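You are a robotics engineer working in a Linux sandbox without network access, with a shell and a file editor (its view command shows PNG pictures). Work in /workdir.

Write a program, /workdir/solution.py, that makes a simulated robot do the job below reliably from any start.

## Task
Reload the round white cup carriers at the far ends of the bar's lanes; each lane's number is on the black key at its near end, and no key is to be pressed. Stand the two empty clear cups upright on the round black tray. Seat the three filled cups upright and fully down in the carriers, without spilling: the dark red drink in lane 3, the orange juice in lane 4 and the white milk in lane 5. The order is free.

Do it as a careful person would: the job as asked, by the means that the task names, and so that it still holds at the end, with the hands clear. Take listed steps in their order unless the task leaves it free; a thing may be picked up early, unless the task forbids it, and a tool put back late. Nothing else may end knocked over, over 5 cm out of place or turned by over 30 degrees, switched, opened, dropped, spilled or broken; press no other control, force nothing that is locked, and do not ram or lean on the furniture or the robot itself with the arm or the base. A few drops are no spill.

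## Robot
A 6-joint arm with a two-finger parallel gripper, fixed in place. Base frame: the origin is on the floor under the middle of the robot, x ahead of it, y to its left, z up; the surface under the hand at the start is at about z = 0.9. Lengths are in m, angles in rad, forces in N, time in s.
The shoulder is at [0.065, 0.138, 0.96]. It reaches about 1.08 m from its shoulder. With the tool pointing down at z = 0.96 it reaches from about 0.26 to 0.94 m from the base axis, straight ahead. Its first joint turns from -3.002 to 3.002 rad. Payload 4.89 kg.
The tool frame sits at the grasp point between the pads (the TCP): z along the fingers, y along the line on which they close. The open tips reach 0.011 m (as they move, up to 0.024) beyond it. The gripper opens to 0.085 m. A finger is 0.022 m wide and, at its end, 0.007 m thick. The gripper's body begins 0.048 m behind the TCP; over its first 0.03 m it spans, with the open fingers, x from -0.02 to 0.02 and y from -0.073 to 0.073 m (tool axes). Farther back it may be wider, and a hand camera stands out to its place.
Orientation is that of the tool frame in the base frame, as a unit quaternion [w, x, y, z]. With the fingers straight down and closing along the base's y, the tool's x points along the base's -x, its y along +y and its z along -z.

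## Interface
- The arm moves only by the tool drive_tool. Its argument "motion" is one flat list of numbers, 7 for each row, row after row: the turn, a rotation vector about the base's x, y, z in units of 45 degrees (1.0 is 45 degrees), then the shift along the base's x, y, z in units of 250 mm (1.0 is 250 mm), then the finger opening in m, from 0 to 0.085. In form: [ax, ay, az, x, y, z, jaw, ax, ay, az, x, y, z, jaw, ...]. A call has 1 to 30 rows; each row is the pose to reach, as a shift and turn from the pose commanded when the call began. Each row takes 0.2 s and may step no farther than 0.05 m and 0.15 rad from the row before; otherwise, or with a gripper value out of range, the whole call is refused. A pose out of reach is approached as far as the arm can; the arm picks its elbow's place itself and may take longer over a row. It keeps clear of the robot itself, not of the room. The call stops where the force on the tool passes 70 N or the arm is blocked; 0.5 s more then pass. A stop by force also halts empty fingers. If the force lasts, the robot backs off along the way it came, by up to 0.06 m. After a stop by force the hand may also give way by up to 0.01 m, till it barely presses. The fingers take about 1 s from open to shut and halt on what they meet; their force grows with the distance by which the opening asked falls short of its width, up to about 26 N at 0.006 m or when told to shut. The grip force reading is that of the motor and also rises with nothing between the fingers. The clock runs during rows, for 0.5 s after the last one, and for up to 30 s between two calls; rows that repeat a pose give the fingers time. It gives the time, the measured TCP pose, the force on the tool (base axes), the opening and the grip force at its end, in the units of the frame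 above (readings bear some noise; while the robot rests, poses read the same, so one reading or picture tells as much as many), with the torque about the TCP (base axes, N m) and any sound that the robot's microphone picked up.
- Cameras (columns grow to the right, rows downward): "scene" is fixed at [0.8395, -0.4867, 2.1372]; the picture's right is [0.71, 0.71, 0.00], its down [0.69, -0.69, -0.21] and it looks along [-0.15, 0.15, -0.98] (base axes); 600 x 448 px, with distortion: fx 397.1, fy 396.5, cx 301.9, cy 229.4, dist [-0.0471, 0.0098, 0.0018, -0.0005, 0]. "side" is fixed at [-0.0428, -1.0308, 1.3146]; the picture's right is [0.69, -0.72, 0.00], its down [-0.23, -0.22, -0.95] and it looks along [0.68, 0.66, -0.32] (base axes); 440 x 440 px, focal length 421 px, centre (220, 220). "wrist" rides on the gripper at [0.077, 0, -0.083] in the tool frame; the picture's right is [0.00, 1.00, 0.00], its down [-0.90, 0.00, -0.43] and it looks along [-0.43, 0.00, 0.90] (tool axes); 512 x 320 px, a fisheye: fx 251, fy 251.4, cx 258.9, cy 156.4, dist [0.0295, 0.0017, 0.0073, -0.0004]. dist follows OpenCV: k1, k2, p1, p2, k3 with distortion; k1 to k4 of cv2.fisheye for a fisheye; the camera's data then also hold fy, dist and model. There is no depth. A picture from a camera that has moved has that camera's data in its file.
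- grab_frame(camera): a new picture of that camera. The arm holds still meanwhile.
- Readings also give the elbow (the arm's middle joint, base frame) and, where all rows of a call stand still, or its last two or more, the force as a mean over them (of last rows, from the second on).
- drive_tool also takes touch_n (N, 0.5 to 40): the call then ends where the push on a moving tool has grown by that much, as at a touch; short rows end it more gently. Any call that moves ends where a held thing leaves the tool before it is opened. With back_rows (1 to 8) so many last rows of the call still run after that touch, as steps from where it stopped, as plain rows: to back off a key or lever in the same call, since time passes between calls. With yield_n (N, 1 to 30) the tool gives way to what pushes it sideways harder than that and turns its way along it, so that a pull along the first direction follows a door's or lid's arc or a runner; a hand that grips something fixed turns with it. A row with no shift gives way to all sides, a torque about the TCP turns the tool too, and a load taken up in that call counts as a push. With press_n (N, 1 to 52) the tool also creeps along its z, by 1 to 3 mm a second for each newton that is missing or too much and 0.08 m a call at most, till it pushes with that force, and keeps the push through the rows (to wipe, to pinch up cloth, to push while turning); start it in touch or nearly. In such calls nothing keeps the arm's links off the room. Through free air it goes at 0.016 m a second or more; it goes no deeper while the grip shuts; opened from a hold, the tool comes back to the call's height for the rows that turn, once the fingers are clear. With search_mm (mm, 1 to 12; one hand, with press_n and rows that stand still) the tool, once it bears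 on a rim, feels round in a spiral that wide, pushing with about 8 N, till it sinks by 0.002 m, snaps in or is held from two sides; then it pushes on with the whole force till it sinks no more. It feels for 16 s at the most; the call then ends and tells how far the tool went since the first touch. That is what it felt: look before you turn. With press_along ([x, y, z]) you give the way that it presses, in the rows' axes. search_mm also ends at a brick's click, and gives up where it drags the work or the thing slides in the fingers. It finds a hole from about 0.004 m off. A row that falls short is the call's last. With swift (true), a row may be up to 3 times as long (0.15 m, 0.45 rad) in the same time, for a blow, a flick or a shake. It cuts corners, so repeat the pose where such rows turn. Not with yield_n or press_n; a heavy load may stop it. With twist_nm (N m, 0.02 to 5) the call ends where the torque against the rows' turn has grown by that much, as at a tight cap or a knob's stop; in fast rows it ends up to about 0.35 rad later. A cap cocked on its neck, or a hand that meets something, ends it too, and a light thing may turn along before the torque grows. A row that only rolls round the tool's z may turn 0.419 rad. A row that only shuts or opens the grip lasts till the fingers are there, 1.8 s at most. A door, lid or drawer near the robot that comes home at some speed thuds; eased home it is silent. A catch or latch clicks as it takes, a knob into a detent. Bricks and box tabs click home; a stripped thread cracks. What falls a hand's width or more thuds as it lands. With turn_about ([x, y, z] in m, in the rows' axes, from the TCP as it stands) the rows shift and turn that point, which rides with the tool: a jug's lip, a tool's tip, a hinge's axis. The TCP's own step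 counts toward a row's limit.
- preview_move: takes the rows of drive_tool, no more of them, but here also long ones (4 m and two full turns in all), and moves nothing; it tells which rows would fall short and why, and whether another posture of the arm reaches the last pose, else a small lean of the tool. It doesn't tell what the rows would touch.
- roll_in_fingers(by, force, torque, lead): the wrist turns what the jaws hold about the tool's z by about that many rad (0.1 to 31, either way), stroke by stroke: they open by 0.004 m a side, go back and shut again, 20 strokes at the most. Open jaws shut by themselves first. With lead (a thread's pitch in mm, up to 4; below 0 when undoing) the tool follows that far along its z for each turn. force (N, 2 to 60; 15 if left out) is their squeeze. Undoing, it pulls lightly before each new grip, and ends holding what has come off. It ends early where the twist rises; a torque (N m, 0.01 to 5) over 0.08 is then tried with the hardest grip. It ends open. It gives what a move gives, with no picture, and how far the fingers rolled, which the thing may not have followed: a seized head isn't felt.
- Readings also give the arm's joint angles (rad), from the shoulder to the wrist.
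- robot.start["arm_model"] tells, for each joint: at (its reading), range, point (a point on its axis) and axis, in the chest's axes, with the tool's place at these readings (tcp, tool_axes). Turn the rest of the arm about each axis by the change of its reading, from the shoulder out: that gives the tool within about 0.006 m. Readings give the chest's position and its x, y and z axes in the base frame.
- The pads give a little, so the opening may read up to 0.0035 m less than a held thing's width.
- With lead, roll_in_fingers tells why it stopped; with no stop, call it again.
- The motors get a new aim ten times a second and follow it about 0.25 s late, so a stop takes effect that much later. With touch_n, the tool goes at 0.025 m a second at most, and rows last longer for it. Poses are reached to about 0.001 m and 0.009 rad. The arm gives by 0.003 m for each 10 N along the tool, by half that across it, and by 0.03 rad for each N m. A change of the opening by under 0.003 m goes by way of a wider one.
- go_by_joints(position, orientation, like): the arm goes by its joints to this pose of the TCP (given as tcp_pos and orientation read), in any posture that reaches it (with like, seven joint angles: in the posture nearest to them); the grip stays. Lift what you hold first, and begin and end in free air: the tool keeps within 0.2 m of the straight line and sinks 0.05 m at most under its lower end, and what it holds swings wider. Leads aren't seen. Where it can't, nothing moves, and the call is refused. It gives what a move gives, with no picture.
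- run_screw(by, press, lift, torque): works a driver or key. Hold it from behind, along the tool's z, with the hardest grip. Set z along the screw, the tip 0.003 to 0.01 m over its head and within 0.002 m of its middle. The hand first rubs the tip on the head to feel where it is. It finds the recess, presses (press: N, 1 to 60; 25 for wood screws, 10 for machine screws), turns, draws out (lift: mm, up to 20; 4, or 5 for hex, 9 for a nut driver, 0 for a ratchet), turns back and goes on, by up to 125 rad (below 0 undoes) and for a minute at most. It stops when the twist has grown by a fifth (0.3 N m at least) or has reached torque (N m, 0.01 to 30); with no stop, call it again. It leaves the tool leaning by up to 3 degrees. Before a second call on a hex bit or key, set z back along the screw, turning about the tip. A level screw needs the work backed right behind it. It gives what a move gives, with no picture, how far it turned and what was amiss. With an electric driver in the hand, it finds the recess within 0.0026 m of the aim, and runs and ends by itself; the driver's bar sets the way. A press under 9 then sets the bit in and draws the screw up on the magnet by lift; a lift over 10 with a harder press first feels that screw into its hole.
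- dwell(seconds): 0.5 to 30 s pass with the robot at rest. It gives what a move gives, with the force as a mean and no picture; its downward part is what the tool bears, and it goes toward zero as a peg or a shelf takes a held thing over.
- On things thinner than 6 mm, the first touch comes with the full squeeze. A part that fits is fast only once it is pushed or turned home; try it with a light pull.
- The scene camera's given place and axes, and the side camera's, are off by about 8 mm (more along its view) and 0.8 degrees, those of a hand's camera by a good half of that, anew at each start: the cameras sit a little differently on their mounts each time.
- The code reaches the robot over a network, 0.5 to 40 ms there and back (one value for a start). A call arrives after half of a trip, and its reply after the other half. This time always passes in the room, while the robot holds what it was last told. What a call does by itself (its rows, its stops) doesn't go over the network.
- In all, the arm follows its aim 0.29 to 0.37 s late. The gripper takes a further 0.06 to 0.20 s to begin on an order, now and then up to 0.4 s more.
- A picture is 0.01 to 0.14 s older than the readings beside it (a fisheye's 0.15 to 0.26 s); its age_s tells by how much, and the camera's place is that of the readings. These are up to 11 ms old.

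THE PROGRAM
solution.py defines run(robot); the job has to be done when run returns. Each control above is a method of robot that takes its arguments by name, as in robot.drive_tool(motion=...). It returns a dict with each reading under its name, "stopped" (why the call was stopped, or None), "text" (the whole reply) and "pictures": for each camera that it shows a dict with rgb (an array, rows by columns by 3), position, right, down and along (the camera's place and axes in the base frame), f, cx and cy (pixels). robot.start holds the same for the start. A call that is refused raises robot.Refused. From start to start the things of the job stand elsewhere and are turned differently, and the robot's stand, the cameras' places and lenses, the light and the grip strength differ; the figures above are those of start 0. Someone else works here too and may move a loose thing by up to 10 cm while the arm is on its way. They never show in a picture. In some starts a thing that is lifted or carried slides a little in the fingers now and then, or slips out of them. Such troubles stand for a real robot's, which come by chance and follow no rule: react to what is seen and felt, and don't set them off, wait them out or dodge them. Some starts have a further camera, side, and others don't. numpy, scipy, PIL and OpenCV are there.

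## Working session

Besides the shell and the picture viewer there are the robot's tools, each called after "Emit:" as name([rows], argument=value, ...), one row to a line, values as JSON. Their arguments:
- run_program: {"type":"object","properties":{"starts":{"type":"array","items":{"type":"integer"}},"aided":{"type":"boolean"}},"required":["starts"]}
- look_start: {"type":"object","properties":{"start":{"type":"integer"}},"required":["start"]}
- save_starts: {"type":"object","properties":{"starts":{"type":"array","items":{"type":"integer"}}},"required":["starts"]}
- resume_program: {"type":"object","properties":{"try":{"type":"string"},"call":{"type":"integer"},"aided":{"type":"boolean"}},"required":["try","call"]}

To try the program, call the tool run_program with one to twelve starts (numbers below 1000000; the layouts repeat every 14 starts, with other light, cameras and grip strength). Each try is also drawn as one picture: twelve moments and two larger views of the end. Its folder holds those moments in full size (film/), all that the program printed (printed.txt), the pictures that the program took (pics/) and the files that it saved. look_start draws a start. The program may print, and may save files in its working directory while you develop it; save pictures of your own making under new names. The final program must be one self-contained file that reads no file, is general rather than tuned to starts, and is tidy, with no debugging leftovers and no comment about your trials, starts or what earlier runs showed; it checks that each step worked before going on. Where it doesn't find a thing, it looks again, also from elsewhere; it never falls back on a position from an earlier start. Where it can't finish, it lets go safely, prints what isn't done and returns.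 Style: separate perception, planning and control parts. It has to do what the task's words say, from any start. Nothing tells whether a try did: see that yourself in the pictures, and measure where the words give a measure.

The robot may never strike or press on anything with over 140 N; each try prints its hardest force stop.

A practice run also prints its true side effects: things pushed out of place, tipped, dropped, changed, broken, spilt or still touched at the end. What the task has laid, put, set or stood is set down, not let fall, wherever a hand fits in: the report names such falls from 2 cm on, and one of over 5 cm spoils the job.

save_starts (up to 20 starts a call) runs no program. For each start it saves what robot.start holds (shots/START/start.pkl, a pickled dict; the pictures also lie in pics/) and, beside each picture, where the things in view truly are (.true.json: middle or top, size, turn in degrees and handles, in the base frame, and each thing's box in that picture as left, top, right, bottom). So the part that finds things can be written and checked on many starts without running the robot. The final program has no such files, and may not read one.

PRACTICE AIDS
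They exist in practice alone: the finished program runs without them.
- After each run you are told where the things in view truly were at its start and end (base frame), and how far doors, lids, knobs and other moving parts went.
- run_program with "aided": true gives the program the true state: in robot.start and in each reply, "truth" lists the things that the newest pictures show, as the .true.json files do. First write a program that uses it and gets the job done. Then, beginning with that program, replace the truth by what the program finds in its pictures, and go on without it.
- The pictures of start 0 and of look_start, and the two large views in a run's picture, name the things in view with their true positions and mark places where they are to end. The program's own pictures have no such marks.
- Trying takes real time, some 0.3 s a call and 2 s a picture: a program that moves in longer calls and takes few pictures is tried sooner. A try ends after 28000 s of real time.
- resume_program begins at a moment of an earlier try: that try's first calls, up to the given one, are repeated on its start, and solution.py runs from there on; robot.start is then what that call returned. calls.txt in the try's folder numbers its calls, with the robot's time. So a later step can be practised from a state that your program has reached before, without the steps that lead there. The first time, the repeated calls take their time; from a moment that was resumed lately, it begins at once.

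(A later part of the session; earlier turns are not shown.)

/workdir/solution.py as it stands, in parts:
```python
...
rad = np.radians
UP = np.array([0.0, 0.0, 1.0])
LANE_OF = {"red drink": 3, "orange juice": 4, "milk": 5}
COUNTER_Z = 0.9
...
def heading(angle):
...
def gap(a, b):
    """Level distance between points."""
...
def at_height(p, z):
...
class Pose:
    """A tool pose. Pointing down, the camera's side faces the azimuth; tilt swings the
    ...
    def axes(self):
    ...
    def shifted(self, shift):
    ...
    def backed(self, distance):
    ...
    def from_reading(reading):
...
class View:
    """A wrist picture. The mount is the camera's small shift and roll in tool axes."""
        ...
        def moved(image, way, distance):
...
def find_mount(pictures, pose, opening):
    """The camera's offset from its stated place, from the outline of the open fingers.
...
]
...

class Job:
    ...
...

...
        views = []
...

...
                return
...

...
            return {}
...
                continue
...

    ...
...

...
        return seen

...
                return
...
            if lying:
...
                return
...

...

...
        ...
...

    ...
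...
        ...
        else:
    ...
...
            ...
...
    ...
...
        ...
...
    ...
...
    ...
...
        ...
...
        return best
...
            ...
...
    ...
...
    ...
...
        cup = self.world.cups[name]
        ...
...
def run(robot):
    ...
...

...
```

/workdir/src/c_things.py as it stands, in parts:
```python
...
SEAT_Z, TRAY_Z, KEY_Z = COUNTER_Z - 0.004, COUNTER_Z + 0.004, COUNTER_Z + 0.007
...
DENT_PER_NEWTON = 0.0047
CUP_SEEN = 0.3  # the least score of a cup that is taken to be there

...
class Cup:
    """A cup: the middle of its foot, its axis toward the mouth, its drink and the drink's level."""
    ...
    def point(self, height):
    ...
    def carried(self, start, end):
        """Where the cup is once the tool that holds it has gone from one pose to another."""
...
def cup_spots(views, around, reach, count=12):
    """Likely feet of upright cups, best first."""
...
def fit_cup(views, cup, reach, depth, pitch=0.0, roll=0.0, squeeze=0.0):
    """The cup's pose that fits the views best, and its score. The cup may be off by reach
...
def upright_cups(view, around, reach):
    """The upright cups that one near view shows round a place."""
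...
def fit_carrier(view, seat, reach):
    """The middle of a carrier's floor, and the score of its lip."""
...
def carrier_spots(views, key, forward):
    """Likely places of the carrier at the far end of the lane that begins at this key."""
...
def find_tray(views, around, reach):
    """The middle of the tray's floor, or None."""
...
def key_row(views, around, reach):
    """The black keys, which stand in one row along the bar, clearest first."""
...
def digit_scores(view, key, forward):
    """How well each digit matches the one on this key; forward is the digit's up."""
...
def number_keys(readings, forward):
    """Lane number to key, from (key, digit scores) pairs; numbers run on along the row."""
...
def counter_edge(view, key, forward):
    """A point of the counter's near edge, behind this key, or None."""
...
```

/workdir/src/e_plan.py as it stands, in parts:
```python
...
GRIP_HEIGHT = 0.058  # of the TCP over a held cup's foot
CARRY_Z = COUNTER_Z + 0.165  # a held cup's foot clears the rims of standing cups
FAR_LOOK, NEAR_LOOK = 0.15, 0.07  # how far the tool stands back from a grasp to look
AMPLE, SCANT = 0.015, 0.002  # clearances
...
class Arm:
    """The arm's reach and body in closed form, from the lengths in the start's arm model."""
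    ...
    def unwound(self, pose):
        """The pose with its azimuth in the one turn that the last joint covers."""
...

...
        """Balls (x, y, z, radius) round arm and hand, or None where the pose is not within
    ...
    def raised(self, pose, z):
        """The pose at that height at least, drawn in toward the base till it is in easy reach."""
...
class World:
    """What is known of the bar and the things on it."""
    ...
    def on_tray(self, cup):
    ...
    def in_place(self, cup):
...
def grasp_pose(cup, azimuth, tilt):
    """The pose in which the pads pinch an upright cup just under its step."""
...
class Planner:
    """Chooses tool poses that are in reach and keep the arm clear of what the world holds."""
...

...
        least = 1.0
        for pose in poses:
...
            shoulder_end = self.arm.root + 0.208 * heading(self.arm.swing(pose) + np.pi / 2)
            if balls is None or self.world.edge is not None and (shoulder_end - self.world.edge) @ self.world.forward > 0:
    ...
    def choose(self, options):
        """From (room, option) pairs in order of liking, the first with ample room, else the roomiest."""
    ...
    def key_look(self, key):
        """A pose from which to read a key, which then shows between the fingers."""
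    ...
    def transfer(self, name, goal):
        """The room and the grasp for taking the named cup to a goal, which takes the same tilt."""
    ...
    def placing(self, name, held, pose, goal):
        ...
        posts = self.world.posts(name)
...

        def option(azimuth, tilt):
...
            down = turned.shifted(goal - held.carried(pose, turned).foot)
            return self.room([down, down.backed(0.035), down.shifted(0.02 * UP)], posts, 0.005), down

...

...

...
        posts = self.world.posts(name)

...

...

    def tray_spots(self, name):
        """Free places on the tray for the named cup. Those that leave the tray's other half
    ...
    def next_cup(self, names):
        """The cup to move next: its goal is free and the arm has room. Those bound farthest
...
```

```bash
cd /workdir; python3 - <<'E'
s=open('/workdir/src/e_plan.py').read()
s=s.replace("    def body(self, pose, spare=0.004):","    def body(self, pose, spare):")
s=s.replace('''    def room(self, poses, posts):
        """The least clearance in these poses; -1 where one can't be taken."""''','''    def room(self, poses, posts, spare=0.012):
        """The least clearance in these poses; -1 where one lacks the spare reach or would
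        swing the shoulder into the counter."""''').replace("balls = self.arm.body(pose)\n","balls = self.arm.body(pose, spare)\n")
s=s.replace("down.shifted(0.02 * UP)], posts), down","down.shifted(0.02 * UP)], posts, 0.005), down")
s=s.replace('''    def tray_spots(self, name):''','''    def lying_grasps(self, name):
        """Grasps of the named lying cup, with the closing line across it. First come those
        from its mouth's side that can stand it up; the others can only lay it elsewhere."""
        cup, posts = self.world.cups[name], self.world.posts(name)
        mouthward = np.arctan2(cup.axis[1], cup.axis[0])
        ways = [(mouthward, tilt, lean) for tilt in (-34, -27, -20, -12) for lean in (0, 15, -15, 28, -28)]
        ways += [(mouthward + turn, tilt, lean) for lean in (0, 15, -15, 28, -28)
                 for tilt in (0, 20, -20, 38, -38) for turn in (0, np.pi)]
        for azimuth, tilt, lean in ways:
            pose = Pose(cup.point(GRIP_HEIGHT - 0.003), azimuth, rad(tilt), rad(lean)).backed(0.004)
            if self.room([pose, pose.backed(0.035), pose.backed(NEAR_LOOK), pose.shifted(0.03 * UP)], posts) > 0:
                yield self.arm.unwound(pose)

    def laying(self, name, held, pose):
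        """A tool pose that lays the held cup on the tray with its mouth toward the robot."""
        posts = self.world.posts(name)

        def option(spot, side):
            mouthward = self.arm.bearing(spot) + np.pi + side
            turned = replace(pose, azimuth=pose.azimuth + mouthward - np.arctan2(held.axis[1], held.axis[0]), lean=0.0)
            middle = held.carried(pose, turned).point(LYING_MIDDLE)
            down = self.arm.unwound(turned.shifted(at_height(spot, TRAY_Z + LYING_RADIUS) - middle))
            return self.room([down, down.backed(NEAR_LOOK), down.shifted(0.03 * UP)], posts), down

        spots = sorted(self.tray_spots(name), key=lambda spot: gap(spot, self.world.tray))
        return self.choose(option(spot, side) for spot in spots for side in rad([0, 25, -25, 50, -50]))

    def tray_spots(self, name):''')
s=s.replace('''        x, _, z = held.axis @ pose.axes

        def option(azimuth, tilt):
            turned = Pose(pose.p, azimuth, tilt)
''','''        x, y, z = held.axis @ pose.axes

        def option(azimuth, tilt):
            turned = Pose(pose.p, azimuth, tilt, -np.arcsin(y))
''')
open('/workdir/src/e_plan.py','w').write(s)
s=open('/workdir/src/c_things.py').read()
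s=s.replace("DENT_PER_NEWTON = 0.0047\n","LYING_MIDDLE, LYING_RADIUS = 0.041, 0.032  # a lying cup's middle: along its axis, over the ground\nDENT_PER_NEWTON = 0.0047\n")
open('/workdir/src/c_things.py','w').write(s)
E
cat > src/f_hand.py <<'E'


# ------------------------------------------------------------------ control

OPEN = 0.085
GRIP_STEP = 0.0032  # smaller changes of the opening go by way of a wider one
GRIP_FIRM, GRIP_WEAK, GRIP_NONE = 6.0, 4.5, 1.0  # N; the cups crack at about 20


class Trouble(Exception):
    """A step did not work out."""


class Dropped(Trouble):
    """The cup has left the fingers."""


class Hand:
    """Moves the tool and the fingers and takes the wrist camera's pictures."""

    def __init__(self, robot, arm):
        self.robot, self.arm = robot, arm
        self.reading = robot.start
        self.opening, self.holding = OPEN, False
        self.mount = np.zeros(4)

    @property
    def pose(self):
        return self.arm.unwound(Pose.from_reading(self.reading))

    @property
    def squeeze(self):
        return self.reading["grip_force"]

    def look(self):
        return View(self.robot.grab_frame(camera="wrist")["pictures"]["wrist"], self.pose, self.mount)

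    def drive(self, poses, touch=None):
        """One call through these poses. Tells whether it ended at a touch of so many newtons."""
        start = self.pose
        rows = [[*Rotation.from_matrix(pose.axes @ start.axes.T).as_rotvec() / rad(45),
                 *(pose.p - start.p) / 0.25, self.opening] for pose in poses + poses[-1:] * 2]
        options = {"touch_n": touch} if touch else {}
        self.reading = self.robot.drive_tool(motion=np.ravel(rows).tolist(), **options)
        stopped = self.reading["stopped"] or ""
        if self.holding and ("left the tool" in stopped or self.squeeze < GRIP_NONE):
            self.holding = False
            raise Dropped("a cup slipped out of the fingers")
        if stopped and not (touch and "as much as was asked" in stopped):
            raise Trouble(f"a move ended early: {stopped}")
        return bool(stopped)

    def move(self, goal, step=0.015, curved=False, touch=None):
        """Goes to the goal with a soft start and end, straight or round the base. Tells
        whether it ended at a touch."""
        start, goal, root = self.pose, self.arm.unwound(goal), self.arm.root
        ends = np.array([[*pose.p, pose.azimuth, pose.tilt, pose.lean, self.arm.bearing(pose.p), gap(pose.p, root)]
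                         for pose in (start, goal)])

        def between(part):
            x, y, z, azimuth, tilt, lean, bearing, radius = ends[0] + part * (ends[1] - ends[0])
            return Pose(at_height(root + radius * heading(bearing) if curved else (x, y), z), azimuth, tilt, lean)

        pace = max(np.linalg.norm(between(part + 0.1).p - between(part).p) for part in np.arange(10) / 10) * 10
        rows = max(pace / step, np.abs(ends[1] - ends[0])[3:6].sum() / 0.11, 1)
        legs = int(np.ceil(rows / (18 if self.holding else 25)))
        speeds = np.convolve(np.ones(int(np.ceil(rows / legs))), np.ones(3))
        for leg in range(legs):
            if self.drive([between((leg + part) / legs) for part in np.cumsum(speeds) / speeds.sum()], touch):
                return True
            if self.holding and self.squeeze < GRIP_WEAK:
                self.grip()
        if not touch and np.linalg.norm(self.pose.p - goal.p) > 0.015:
            raise Trouble("the arm fell short of a pose")
        return False

    def travel(self, goal):
        """Goes to the goal over the tops of the cups. Wide turns of the tool are made
        pointing down, where every azimuth is in reach."""
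        start, goal = self.pose, self.arm.unwound(goal)
        if start.p[2] < CARRY_Z - 0.01:
            self.move(self.arm.raised(start, CARRY_Z), 0.02)
        sides = [pose.azimuth - self.arm.bearing(pose.p) for pose in (start, goal)]
        if abs(sides[0] - sides[1]) > rad(100) or start.tilt * goal.tilt < -0.05:
            for pose in (start, goal):
                bearing, radius = self.arm.bearing(pose.p), np.clip(gap(pose.p, self.arm.root), 0.45, 0.75)
                middle = at_height(self.arm.root + radius * heading(bearing), max(CARRY_Z + 0.03, pose.p[2]))
                self.move(Pose(middle, pose.azimuth, 0.0), 0.04, curved=True)
        above = self.arm.raised(goal, CARRY_Z)
        self.move(above, 0.04, curved=True)
        if np.linalg.norm(above.p - goal.p) > 0.001:
            self.move(goal, 0.02)

    def set_opening(self, opening):
        self.opening = opening
        self.drive([self.pose])

    def grip(self):
        """Shuts step by step till the cup is held firmly but far from cracking."""
        self.opening = min(self.opening, 0.0766)
        while self.squeeze < GRIP_FIRM and self.opening > 0.06:
            self.set_opening(self.opening - GRIP_STEP)
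        self.holding = self.squeeze >= GRIP_NONE
        if not self.holding:
            raise Dropped("the fingers shut on nothing")

    def release(self):
        self.holding = False
        self.set_opening(OPEN)

    def lower(self, depth):
        """Lowers the held cup by that much at most. Tells whether it touched down."""
        return self.move(self.pose.shifted(-depth * UP), 0.002 if depth < 0.03 else 0.004, touch=2.5)
E
cat > src/g_job.py <<'E'


# ------------------------------------------------------------------ the job

# Tours of high views: the TCP's distance from the base, bearing in degrees, height over the
# counter and the tool's tilt in degrees. Each further tour is made only if things are missing.
TOURS = [
    [(0.42, 40, 0.3, 20), (0.72, 30, 0.27, 42), (0.72, 8, 0.27, 42), (0.72, -17, 0.27, 42),
     (0.72, -42, 0.27, 42), (0.42, -38, 0.3, 20), (0.42, 0, 0.3, 20)],
    [(0.4, 20, 0.22, 10), (0.55, 55, 0.22, 15), (0.82, 38, 0.2, 42), (0.85, 20, 0.2, 42), (0.85, -4, 0.2, 42),
     (0.85, -28, 0.2, 42), (0.78, -47, 0.25, 42), (0.58, -28, 0.25, 25), (0.4, -20, 0.22, 10)],
]
EMPTIES = ("first empty cup", "second empty cup")


class Job:
    def __init__(self, robot):
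        self.arm, self.world = Arm(robot.start), World()
        self.hand, self.plan = Hand(robot, self.arm), Planner(self.arm, self.world)
        self.done = set()
        self.held = None  # the cup's name, the cup as last seen in the fingers and the pose then

    # -- finding things

    def view_of(self, point, back=FAR_LOOK):
        pose = self.plan.look(point, back)
        if pose is None:
            raise Trouble("a place can't be looked at")
        self.hand.travel(pose)
        return self.hand.look()

    def tour(self, stops):
        """Pictures from these high poses; they also tell how the camera sits on its mount."""
        views = []
        for radius, bearing, height, tilt in stops:
            place = at_height(self.arm.root + radius * heading(rad(bearing)), COUNTER_Z + height)
            self.hand.travel(Pose(place, rad(bearing), rad(tilt)))
            views.append(self.hand.look())
        self.hand.mount = find_mount([view.picture for view in views], views[-1].pose, self.hand.reading["gripper_width"])
        return [View(view.picture, view.pose, self.hand.mount) for view in views]

    def survey(self):
        world, views, ahead = self.world, [], self.arm.root + [0.55, 0, 0]
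        for stops in TOURS:
            views += self.tour(stops)
            if world.tray is None:
                world.tray = find_tray(views, ahead, 1.0)
            if len(world.seats) < len(LANE_OF):
                for lane, key in self.read_keys(key_row(views, ahead, 0.8)).items():
                    if lane in LANE_OF.values():
                        self.find_carrier(lane, carrier_spots(views, key, world.forward))
            for spot in cup_spots(views, ahead, 0.95):
                known = [cup.foot for cup in world.cups.values()] + list(world.seats.values())
                if len(world.cups) < len(LANE_OF) + len(EMPTIES) and all(gap(spot, p) > 0.09 for p in known):
                    self.note_cups(self.view_of(spot), spot)
            if world.tray is not None and len(world.seats) == len(LANE_OF) and len(world.cups) == len(LANE_OF) + len(EMPTIES):
                return
        if world.tray is None:
            raise Trouble("the tray was not found")

    def read_keys(self, row):
        """Lane number to key. Also finds the lanes' direction and the counter's edge."""
        if len(row) < 2:
            return {}
        across = np.linalg.svd(row - np.mean(row, 0))[2][0]
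        forward = np.cross(across, UP) * np.sign(np.cross(across, UP) @ (row[0] - self.arm.root))
        readings = []
        for key in sorted(row, key=lambda key: gap(key, self.arm.root)):
            pose = self.plan.key_look(key)
            if pose is None or set(LANE_OF.values()) <= set(number_keys(readings, forward)):
                continue
            self.hand.travel(pose)
            view = self.hand.look()
            scores = digit_scores(view, key, forward)
            if max(scores.values()) > 0.72:
                readings.append((key, scores))
                if self.world.edge is None:
                    self.world.forward, self.world.edge = forward, counter_edge(view, key, forward)
        return number_keys(readings, forward)

    def find_carrier(self, lane, spots):
        for spot in spots:
            view = self.view_of(spot, NEAR_LOOK + 0.02)
            seat, score = fit_carrier(view, spot, 0.02)
            if score > 0.25:
                self.world.seats[lane] = seat
                self.note_cups(view, seat, 0.03)
                return

    def note_cups(self, view, around, reach=0.1):
        """Adds the cups that this view shows round a place and that are not yet known."""
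        cups = self.world.cups
        for cup in upright_cups(view, around, reach):
            name = cup.drink or next((name for name in EMPTIES if name not in cups), None)
            if name and name not in cups and all(gap(cup.foot, other.foot) > 0.06 for other in cups.values()):
                cups[name] = cup

    def spot_again(self, name, view, reach):
        """Updates the named cup, and others that have moved, from a view. Tells whether the
        cup shows there upright."""
        cups, seen = self.world.cups, False
        for cup in upright_cups(view, cups[name].foot, reach):
            alike = [key for key in cups if cups[key].drink == cup.drink]
            key = min(alike, key=lambda key: gap(cups[key].foot, cup.foot), default=None)
            if key and gap(cups[key].foot, cup.foot) < reach:
                cups[key] = replace(cups[key], foot=cup.foot, axis=cup.axis)
                seen |= key == name
        return seen

    def search(self, name):
        """Looks for a cup that is not where it was, first there and then round about."""
        last = self.world.cups[name]
        outward = heading(self.arm.bearing(last.foot))
        aside = np.cross(UP, outward)
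        for shift in (0 * UP, 0.13 * outward, -0.13 * outward, 0.17 * aside, -0.17 * aside):
            view = self.view_of(last.foot + shift, FAR_LOOK + 0.03)
            if self.spot_again(name, view, 0.3):
                return
            lying = None if last.drink else lying_cup([view], last.foot + shift, 0.15, self.world.tray)
            if lying:
                self.world.cups[name] = lying
                return
        raise Trouble(f"the {name} was not found again")

    def check_tray(self, view):
        """Follows the tray, and what stands on it, if it has been moved. Tells whether it has."""
        world = self.world
        tray = find_tray([view], world.tray, 0.16)
        if tray is None or gap(tray, world.tray) < 0.015:
            return False
        for name, cup in world.cups.items():
            if world.on_tray(cup):
                world.cups[name] = replace(cup, foot=cup.foot + tray - world.tray)
        world.tray = tray
        return True

    def check_goal(self, name):
        """Looks at where the named cup is to go, with the hand still free."""
        world, drink = self.world, self.world.cups[name].drink
        if not drink:
            self.check_tray(self.view_of(world.tray, FAR_LOOK + 0.05))
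            return
        lane = LANE_OF[drink]
        view = self.view_of(world.seats[lane], NEAR_LOOK)
        seat, score = fit_carrier(view, world.seats[lane], 0.015)
        if score < 0.25 or fit_cup([view], Cup(seat), 0.004, 0.002)[1] > CUP_SEEN:
            raise Trouble(f"the carrier of lane {lane} is not seen to be free")
        world.seats[lane] = seat

    # -- handling cups

    def close_in(self, name, grasp):
        """From the far look into the grasp, checking the cup twice on the way; then grips it.
        Tells whether the cup was where it should be."""
        hand, cup = self.hand, self.world.cups[name]
        turn = 0.15 if cup.lean > rad(2) else 0
        for back, reach, touch in ((NEAR_LOOK, 0.012, None), (0, 0.006, 4)):
            if hand.move(grasp.backed(back), touch=touch):
                break
            seen, score = fit_cup([hand.look()], cup, reach, 0.006, turn, turn)
            if score < CUP_SEEN:
                break
            grasp, cup = grasp.shifted(seen.point(GRIP_HEIGHT) - cup.point(GRIP_HEIGHT)), seen
            self.world.cups[name] = cup
        else:
            if np.linalg.norm(grasp.p - hand.pose.p) > 0.0015:
                hand.move(grasp)
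            self.held = (name, cup, hand.pose)
            hand.grip()
            return True
        hand.move(grasp.backed(NEAR_LOOK + 0.02))
        return False

    def pick_upright(self, name):
        """Takes the named cup where it is now seen to stand. Tells whether it is held."""
        cups, goal = self.world.cups, self.plan.goal(name)
        for _ in range(3):
            room, grasp = self.plan.transfer(name, goal)
            if room < SCANT:
                raise Trouble(f"there is no room to take the {name}")
            self.hand.travel(grasp.backed(FAR_LOOK))
            before = cups[name]
            if not self.spot_again(name, self.hand.look(), 0.14):
                self.search(name)
                return False
            if gap(before.foot, cups[name].foot) < 0.015:
                if before.lean > rad(2):
                    cups[name] = before
                return self.close_in(name, grasp_pose(cups[name], grasp.azimuth, grasp.tilt))
        return False

    def pick_lying(self, name):
        """Takes the named lying cup so that it can be stood up, or else lays it down more
        handily. Tells whether it is held."""
        hand, cups = self.hand, self.world.cups
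        grasp = next(self.plan.lying_grasps(name), None)
        if grasp is None:
            raise Trouble(f"the fallen {name} is out of reach")
        before = cups[name]
        hand.travel(grasp.backed(FAR_LOOK))
        cups[name], score = fit_cup([hand.look()], before, 0.015, 0.006, 0.08, 0.15)
        if score < CUP_SEEN:
            self.search(name)
            return False
        if gap(cups[name].point(GRIP_HEIGHT), before.point(GRIP_HEIGHT)) > 0.01 or cups[name].axis @ before.axis < np.cos(0.1):
            return False
        if not self.close_in(name, grasp.shifted(cups[name].point(GRIP_HEIGHT) - before.point(GRIP_HEIGHT))):
            return False
        return True

    def cup_in_hand(self):
        """Sees how the cup now sits in the fingers."""
        name, cup, pose = self.held
        view, cup = self.hand.look(), cup.carried(pose, self.hand.pose)
        for reach in (0.006, 0.016):
            seen, score = fit_cup([view], cup, reach, reach + 0.002, 0.2, 0.04, self.hand.squeeze)
            if score > CUP_SEEN:
                cup = seen
                break
        self.held = (name, cup, view.pose)
        return view

    def placing(self, goal=None):
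        """The pose that stands the held cup on the goal, or else on its own best one."""
        name, cup, pose = self.held
        goals = [goal] if goal is not None else [self.plan.goal(name)] if cup.drink else self.plan.tray_spots(name)
        room, best = self.plan.choose((room, (goal, down)) for goal in goals
                                      for room, down in [self.plan.placing(name, cup, pose, goal)])
        if room < SCANT:
            raise Trouble(f"there is no room to set down the {name}")
        return best

    def set_down(self, goal=None):
        """Carries the held cup to its goal, lowers it till it touches, lets go and sees how it stands."""
        hand, (name, cup, _) = self.hand, self.held
        self.hand.move(hand.pose.shifted(0.02 * UP), 0.01)
        spot, down = self.placing(goal)
        if gap(down.p, hand.pose.p) > 0.03 or abs(down.tilt - hand.pose.tilt) > 0.25:
            hand.travel(self.arm.raised(down, CARRY_Z))
            if self.check_tray(self.cup_in_hand()) and goal is None:
                spot, down = self.placing()
                hand.travel(self.arm.raised(down, CARRY_Z))
            down = self.placing(spot)[1]
        for height in (0.035, 0.016):
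            hand.move(self.arm.raised(down, down.p[2] + height))
            self.cup_in_hand()
            down = self.placing(spot)[1]
        hand.move(down.shifted(0.012 * UP))
        if not hand.lower(0.024):
            self.cup_in_hand()
            if self.held[1].foot[2] > spot[2] + 0.004 and not hand.lower(0.02):
                raise Trouble(f"the {name} met nothing to stand on")
        self.let_go()

    def let_go(self):
        """Opens, backs off and notes how the cup stands."""
        hand, (name, cup, pose) = self.hand, self.held
        cup = self.world.cups[name] = replace(cup.carried(pose, hand.pose), axis=UP)
        hand.release()
        self.held, views = None, [hand.look()]
        for back in (NEAR_LOOK, FAR_LOOK - NEAR_LOOK):
            hand.move(hand.pose.backed(back))
            views.insert(0, hand.look())
        seen, score = fit_cup(views, cup, 0.012, 0.006, 0.2, 0.12)
        if score > CUP_SEEN:
            self.world.cups[name] = seen
            if self.world.in_place(seen):
                self.done.add(name)

    def put_back(self):
        """Frees the hand after a mishap; a held cup goes back to where it was taken from."""
        hand = self.hand
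        if hand.holding:
            cup = self.world.cups[self.held[0]]
            try:
                self.set_down(cup.foot if cup.lean < rad(20) else None)
            except Dropped:
                pass
            except Trouble:
                if hand.holding:
                    hand.lower(hand.pose.p[2] - COUNTER_Z - 0.03)
        hand.release()
        if hand.pose.p[2] < CARRY_Z - 0.04:
            hand.move(hand.pose.backed(NEAR_LOOK))

    def shift_cup(self, name):
        """One try at bringing the named cup to its place."""
        cup = self.world.cups[name]
        try:
            if cup.lean > rad(45):
                held = self.pick_lying(name)
            else:
                if gap(cup.foot, self.plan.goal(name)) > 0.03:
                    self.check_goal(name)
                held = self.pick_upright(name)
            if held:
                self.set_down()
        except Dropped as trouble:
            print(f"{name}: {trouble}")
            self.world.cups[name] = replace(cup, foot=at_height(self.hand.pose.p, COUNTER_Z), axis=UP)
            self.put_back()
            self.search(name)

    def work(self):
        self.survey()
        tries = {name: 0 for name in self.world.cups}
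        while True:
            ready = [name for name, cup in self.world.cups.items() if name not in self.done and tries[name] < 8
                     and (not cup.drink or LANE_OF[cup.drink] in self.world.seats)]
            name = self.plan.next_cup(ready)[1]
            if name is None:
                break
            tries[name] += 1
            try:
                self.shift_cup(name)
            except Trouble as trouble:
                print(f"{name}: {trouble}")
                tries[name] += 2
                self.put_back()


def run(robot):
    job = Job(robot)
    try:
        job.work()
    except (Trouble, robot.Refused) as trouble:
        print(f"Stopped: {trouble}")
        job.put_back()
    left = [name for name in (*EMPTIES, *LANE_OF) if name not in job.done]
    print("Not done: " + ", ".join(left) if left else "All cups are in place.")
E
cat >> src/c_things.py <<'E'


def lying_cup(views, around, reach, tray):
    return None
E
cat > dev/tail.py <<'E'


import pickle as _pickle, traceback as _tb
_run=run; _LOG=[]; _F=open('trace.txt','w'); _S={}
def _pos(t): return np.array(t.get('centre',t.get('top')))
def _say(*a): print(_S.get('t'),len(_LOG),*a,file=_F,flush=True)
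class _Rec:
    def __init__(s,r): s.r=r; s.start=r.start; s.Refused=r.Refused; s.last=r.start; _S['T']=r.start.get('truth')
    def drive_tool(s,**k):
        s.last=d=s.r.drive_tool(**k); _S['t']=d['time']
        x=[l for l in d['text'].split('\n') if 'leant' in l or 'hear' in l or 'reach' in l]
        if d['stopped'] or x: _say('STOP',d['stopped'],x,d['tcp_pos'],d['force'],d['grip_force'])
        return d
    def grab_frame(s,**k):
        d=s.r.grab_frame(**k); _S['T']=d.get('truth'); st=[f.name for f in _tb.extract_stack()]
        _LOG.append(('/'.join(n for n in st[st.index('work')+1:-2] if n not in('shift_cup',)) if 'work' in st else 'x',k['camera'],d,s.last)); return d
    def __getattr__(s,n): return getattr(s.r,n)
def _wrap(name):
    f=globals()[name]
    def g(*a,**k):
        r=f(*a,**k); who=_tb.extract_stack()[-2].name
        if name=='fit_cup':
            c,s=r; T=[t for t in _S['T'] or [] if t['name'] in('plastic cup','cup of red drink')]; e=''
            if T:
                t=min(T,key=lambda t:gap(_pos(t),c.point(.041))); e=f"err {((c.point(.041)-_pos(t))*1e3).round(1)} true tilt {t['tilt']}"
            _say(who,c.foot.round(4),'lean',np.degrees(c.lean).round(1),'s',round(float(s),2),e,*(['F',a[6]] if len(a)>6 else []))
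        elif name=='with_drink': _say('  drink',r.drink,r.level,np.round(a[0].dbg,2) if hasattr(a[0],'dbg') else '')
        elif name=='digit_scores': _say('key',a[1].round(3),sorted([(round(float(v),2),d) for d,v in r.items()])[:-3:-1])
        else: _say(name,who,r)
        return r
    globals()[name]=g
for _n in('fit_cup','with_drink','fit_carrier','find_tray','counter_edge','find_mount','digit_scores','lying_cup'): _wrap(_n)
def run(robot):
    np.set_printoptions(precision=4,suppress=True,linewidth=200)
    try: _run(_Rec(robot))
    finally: _pickle.dump((robot.start,_LOG),open('log.pkl','wb'))
E
cat > dev/build.sh <<'E'
#!/bin/bash
cd /workdir
if [ "$1" = final ]; then cat src/*.py > solution.py; else cat src/*.py dev/tail.py > solution.py; fi
python3 -m py_compile solution.py && wc -l solution.py
E
chmod +x dev/build.sh; dev/build.sh; cd dev; python3 t12.py | head -14 | cut -c1-130
```

```text
1195 solution.py
0 red 15 t42 s12/12 | e1 15 t42 s12/12 | ora 15 t42 s12/12 | e2 15 t42 s12/12 | mil 15 t42 s12/12 0.1
1 red 15 t42 s12/12 | e1 15 t42 s12/12 | ora 15 t42 s12/12 | e2 15 t42 s12/12 | mil 15 t44 s6/12 0.1
2 red 15 t42 s12/12 | e1 15 t42 s12/12 | ora 15 t42 s12/12 | e2 15 t42 s12/12 | mil 15 t42 s12/12 0.1
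3 red 15 t46 s12/12 | e1 15 t42 s12/12 | ora 15 t42 s12/12 | e2 15 t42 s12/12 | mil 15 t42 s12/12 0.1
4 red 15 t46 s12/12 | e1 15 t42 s12/12 | ora 15 t42 s20/12 | e2 15 t42 s12/12 | mil 15 t42 s12/12 0.1
5 e1 15 t42 s12/12 | ora 15 t42 s12/12 | e2 15 t42 s12/12 | mil 15 t42 s12/12 | red 15 t46 s12/12 0.4
6 red 15 t46 s12/12 | e1 15 t42 s12/12 | ora 15 t42 s12/12 | e2 15 t42 s12/20 | mil 15 t42 s12/12 0.1
7 red 15 t42 s12/12 | e1 15 t42 s12/12 | ora 15 t42 s12/12 | e2 15 t42 s12/12 | mil 15 t42 s12/12 0.1
8 red 15 t42 s12/12 | e1 15 t42 s12/12 | ora 15 t42 s12/12 | e2 15 t42 s12/12 | mil 15 t42 s12/12 0.1
9 red 15 t42 s12/12 | e1 15 t42 s12/12 | ora 15 t42 s12/12 | e2 15 t42 s12/60 | mil 15 t42 s12/12 0.1
10 red 15 t46 s12/12 | e1 15 t42 s12/12 | ora 15 t42 s12/12 | e2 15 t42 s12/12 | mil 15 t42 s12/12 0.1
11 red 15 t46 s12/12 | e1 15 t42 s12/12 | ora 15 t42 s12/12 | e2 15 t42 s12/12 | mil 15 t42 s12/12 0.1
12 red 15 t46 s12/12 | e1 15 t42 s12/12 | ora 15 t42 s12/12 | e2 15 t42 s12/20 | mil 15 t42 s12/12 0.1
13 red 15 t46 s12/12 | e1 15 t42 s12/12 | ora 15 t42 s12/12 | e2 15 t42 s12/12 | mil 15 t42 s12/12 0.1
```

Emit:
run_program(starts=[0,8], aided=true)

```text
start 0: the program ran to its end; ended at 244 s after 107 calls; force stops 0; side effects: none; picture: runs/011_start0/film.png
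truly, at the start (base frame, m): plastic cup middle [1.005, 0.12, 0.937], turned -90.0 degrees; round tray middle [0.431, -0.535, 0.912], turned 89.0 degrees; plastic cup middle [1.012, -0.15, 0.937], turned -90.0 degrees; cup of red drink middle [0.711, -0.558, 0.941], turned -163.0 degrees; third lane cup seat top [0.995, 0.376, 0.896], turned -90.0 degrees; plastic cup middle [0.802, -0.671, 0.941], turned -85.0 degrees; fourth lane cup seat top [1.005, 0.12, 0.896], turned -90.0 degrees; plastic cup middle [0.872, -0.5, 0.941], turned 60.0 degrees; fifth lane cup seat top [1.012, -0.15, 0.896], turned -90.0 degrees; fourth lane key middle [0.345, 0.055, 0.904], slid to -0.0 (shut 0.0, open 0.003); third lane key middle [0.345, 0.339, 0.904], slid to -0.0 (shut 0.0, open 0.003)
truly, at the end (base frame, m): plastic cup middle [1.005, 0.12, 0.937], turned -90.0 degrees; round tray middle [0.431, -0.535, 0.912], turned 89.0 degrees; plastic cup middle [1.012, -0.15, 0.937], turned -90.0 degrees; cup of red drink middle [0.711, -0.558, 0.941], turned -163.0 degrees; third lane cup seat top [0.995, 0.376, 0.896], turned -90.0 degrees; plastic cup middle [0.802, -0.671, 0.941], turned -85.0 degrees; fourth lane cup seat top [1.005, 0.12, 0.896], turned -90.0 degrees; plastic cup middle [0.872, -0.5, 0.941], turned 60.0 degrees; fifth lane cup seat top [1.012, -0.15, 0.896], turned -90.0 degrees; fifth cup carrier middle [1.012, -0.15, 0.868], slid to 0.0 (shut 0.0, open 0.605); fourth cup carrier middle [1.005, 0.12, 0.868], slid to 0.0 (shut 0.0, open 0.599)
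truly, parts that move: fourth lane key slides from 0 (shut) to 3 (open) mm: -0 at the start, -0 to -0 on the way, -0 at the end; third lane key slides from 0 (shut) to 3 (open) mm: -0 at the start, -0 to -0 on the way, -0 at the end; second lane key slides from 0 (shut) to 3 (open) mm: -0 at the start, -0 to -0 on the way, -0 at the end; third cup carrier slides from 0 (shut) to 591 (open) mm: 0 at the start, 0 to 0 on the way, 0 at the end; fourth cup carrier slides from 0 (shut) to 599 (open) mm: 0 at the start, 0 to 0 on the way, 0 at the end; fifth cup carrier slides from 0 (shut) to 605 (open) mm: 0 at the start, 0 to 0 on the way, 0 at the end; fifth lane key slides from 0 (shut) to 3 (open) mm: -0 at the start, -0 to -0 on the way, -0 at the end; bar power switch turns from 0 (shut) to 90 (open) degrees: 90 at the start, 90 to 90 on the way, 90 at the end
milk: the carrier of lane 5 is not seen to be free
milk: the carrier of lane 5 is not seen to be free
milk: the carrier of lane 5 is not seen to be free
Not done: first empty cup, second empty cup, red drink, orange juice, milk

start 8: the program ran to its end; ended at 115 s after 50 calls; force stops 0; side effects: none; picture: runs/011_start8/film.png
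truly, at the start (base frame, m): plastic cup middle [1.005, 0.07, 0.937], turned -90.0 degrees; round tray middle [0.463, -0.819, 0.912], turned -103.0 degrees; plastic cup middle [1.012, -0.2, 0.937], turned -90.0 degrees; cup of red drink middle [0.56, -0.457, 0.941], turned -81.0 degrees; third lane cup seat top [0.995, 0.326, 0.896], turned -90.0 degrees; plastic cup middle [0.865, -0.539, 0.941], turned 94.0 degrees; fourth lane cup seat top [1.005, 0.07, 0.896], turned -90.0 degrees; plastic cup middle [0.95, -0.427, 0.941], turned 39.0 degrees; fifth lane cup seat top [1.012, -0.2, 0.896], turned -90.0 degrees; fourth lane key middle [0.345, 0.005, 0.904], slid to -0.0 (shut 0.0, open 0.003); fifth lane key middle [0.345, -0.285, 0.904], slid to -0.0 (shut 0.0, open 0.003)
truly, at the end (base frame, m): plastic cup middle [1.005, 0.07, 0.937], turned -90.0 degrees; round tray middle [0.463, -0.819, 0.912], turned -103.0 degrees; plastic cup middle [1.012, -0.2, 0.937], turned -90.0 degrees; cup of red drink middle [0.56, -0.457, 0.941], turned -81.0 degrees; third lane cup seat top [0.995, 0.326, 0.896], turned -90.0 degrees; plastic cup middle [0.865, -0.539, 0.941], turned 94.0 degrees; fourth lane cup seat top [1.005, 0.07, 0.896], turned -90.0 degrees; plastic cup middle [0.95, -0.427, 0.941], turned 39.0 degrees; fifth lane cup seat top [1.012, -0.2, 0.896], turned -90.0 degrees; fifth lane key middle [0.345, -0.285, 0.904], slid to -0.0 (shut 0.0, open 0.003); fourth lane key middle [0.345, 0.005, 0.904], slid to -0.0 (shut 0.0, open 0.003)
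truly, parts that move: fourth lane key slides from 0 (shut) to 3 (open) mm: -0 at the start, -0 to -0 on the way, -0 at the end; fifth lane key slides from 0 (shut) to 3 (open) mm: -0 at the start, -0 to -0 on the way, -0 at the end; third lane key slides from 0 (shut) to 3 (open) mm: -0 at the start, -0 to -0 on the way, -0 at the end; second lane key slides from 0 (shut) to 3 (open) mm: -0 at the start, -0 to -0 on the way, -0 at the end; third cup carrier slides from 0 (shut) to 591 (open) mm: 0 at the start, 0 to 0 on the way, 0 at the end; fourth cup carrier slides from 0 (shut) to 599 (open) mm: 0 at the start, 0 to 0 on the way, 0 at the end; fifth cup carrier slides from 0 (shut) to 605 (open) mm: 0 at the start, 0 to 0 on the way, 0 at the end; second cup carrier slides from 0 (shut) to 609 (open) mm: 0 at the start, 0 to 0 on the way, 0 at the end
Stopped: the arm fell short of a pose
Not done: first empty cup, second empty cup, red drink, orange juice, milk
```

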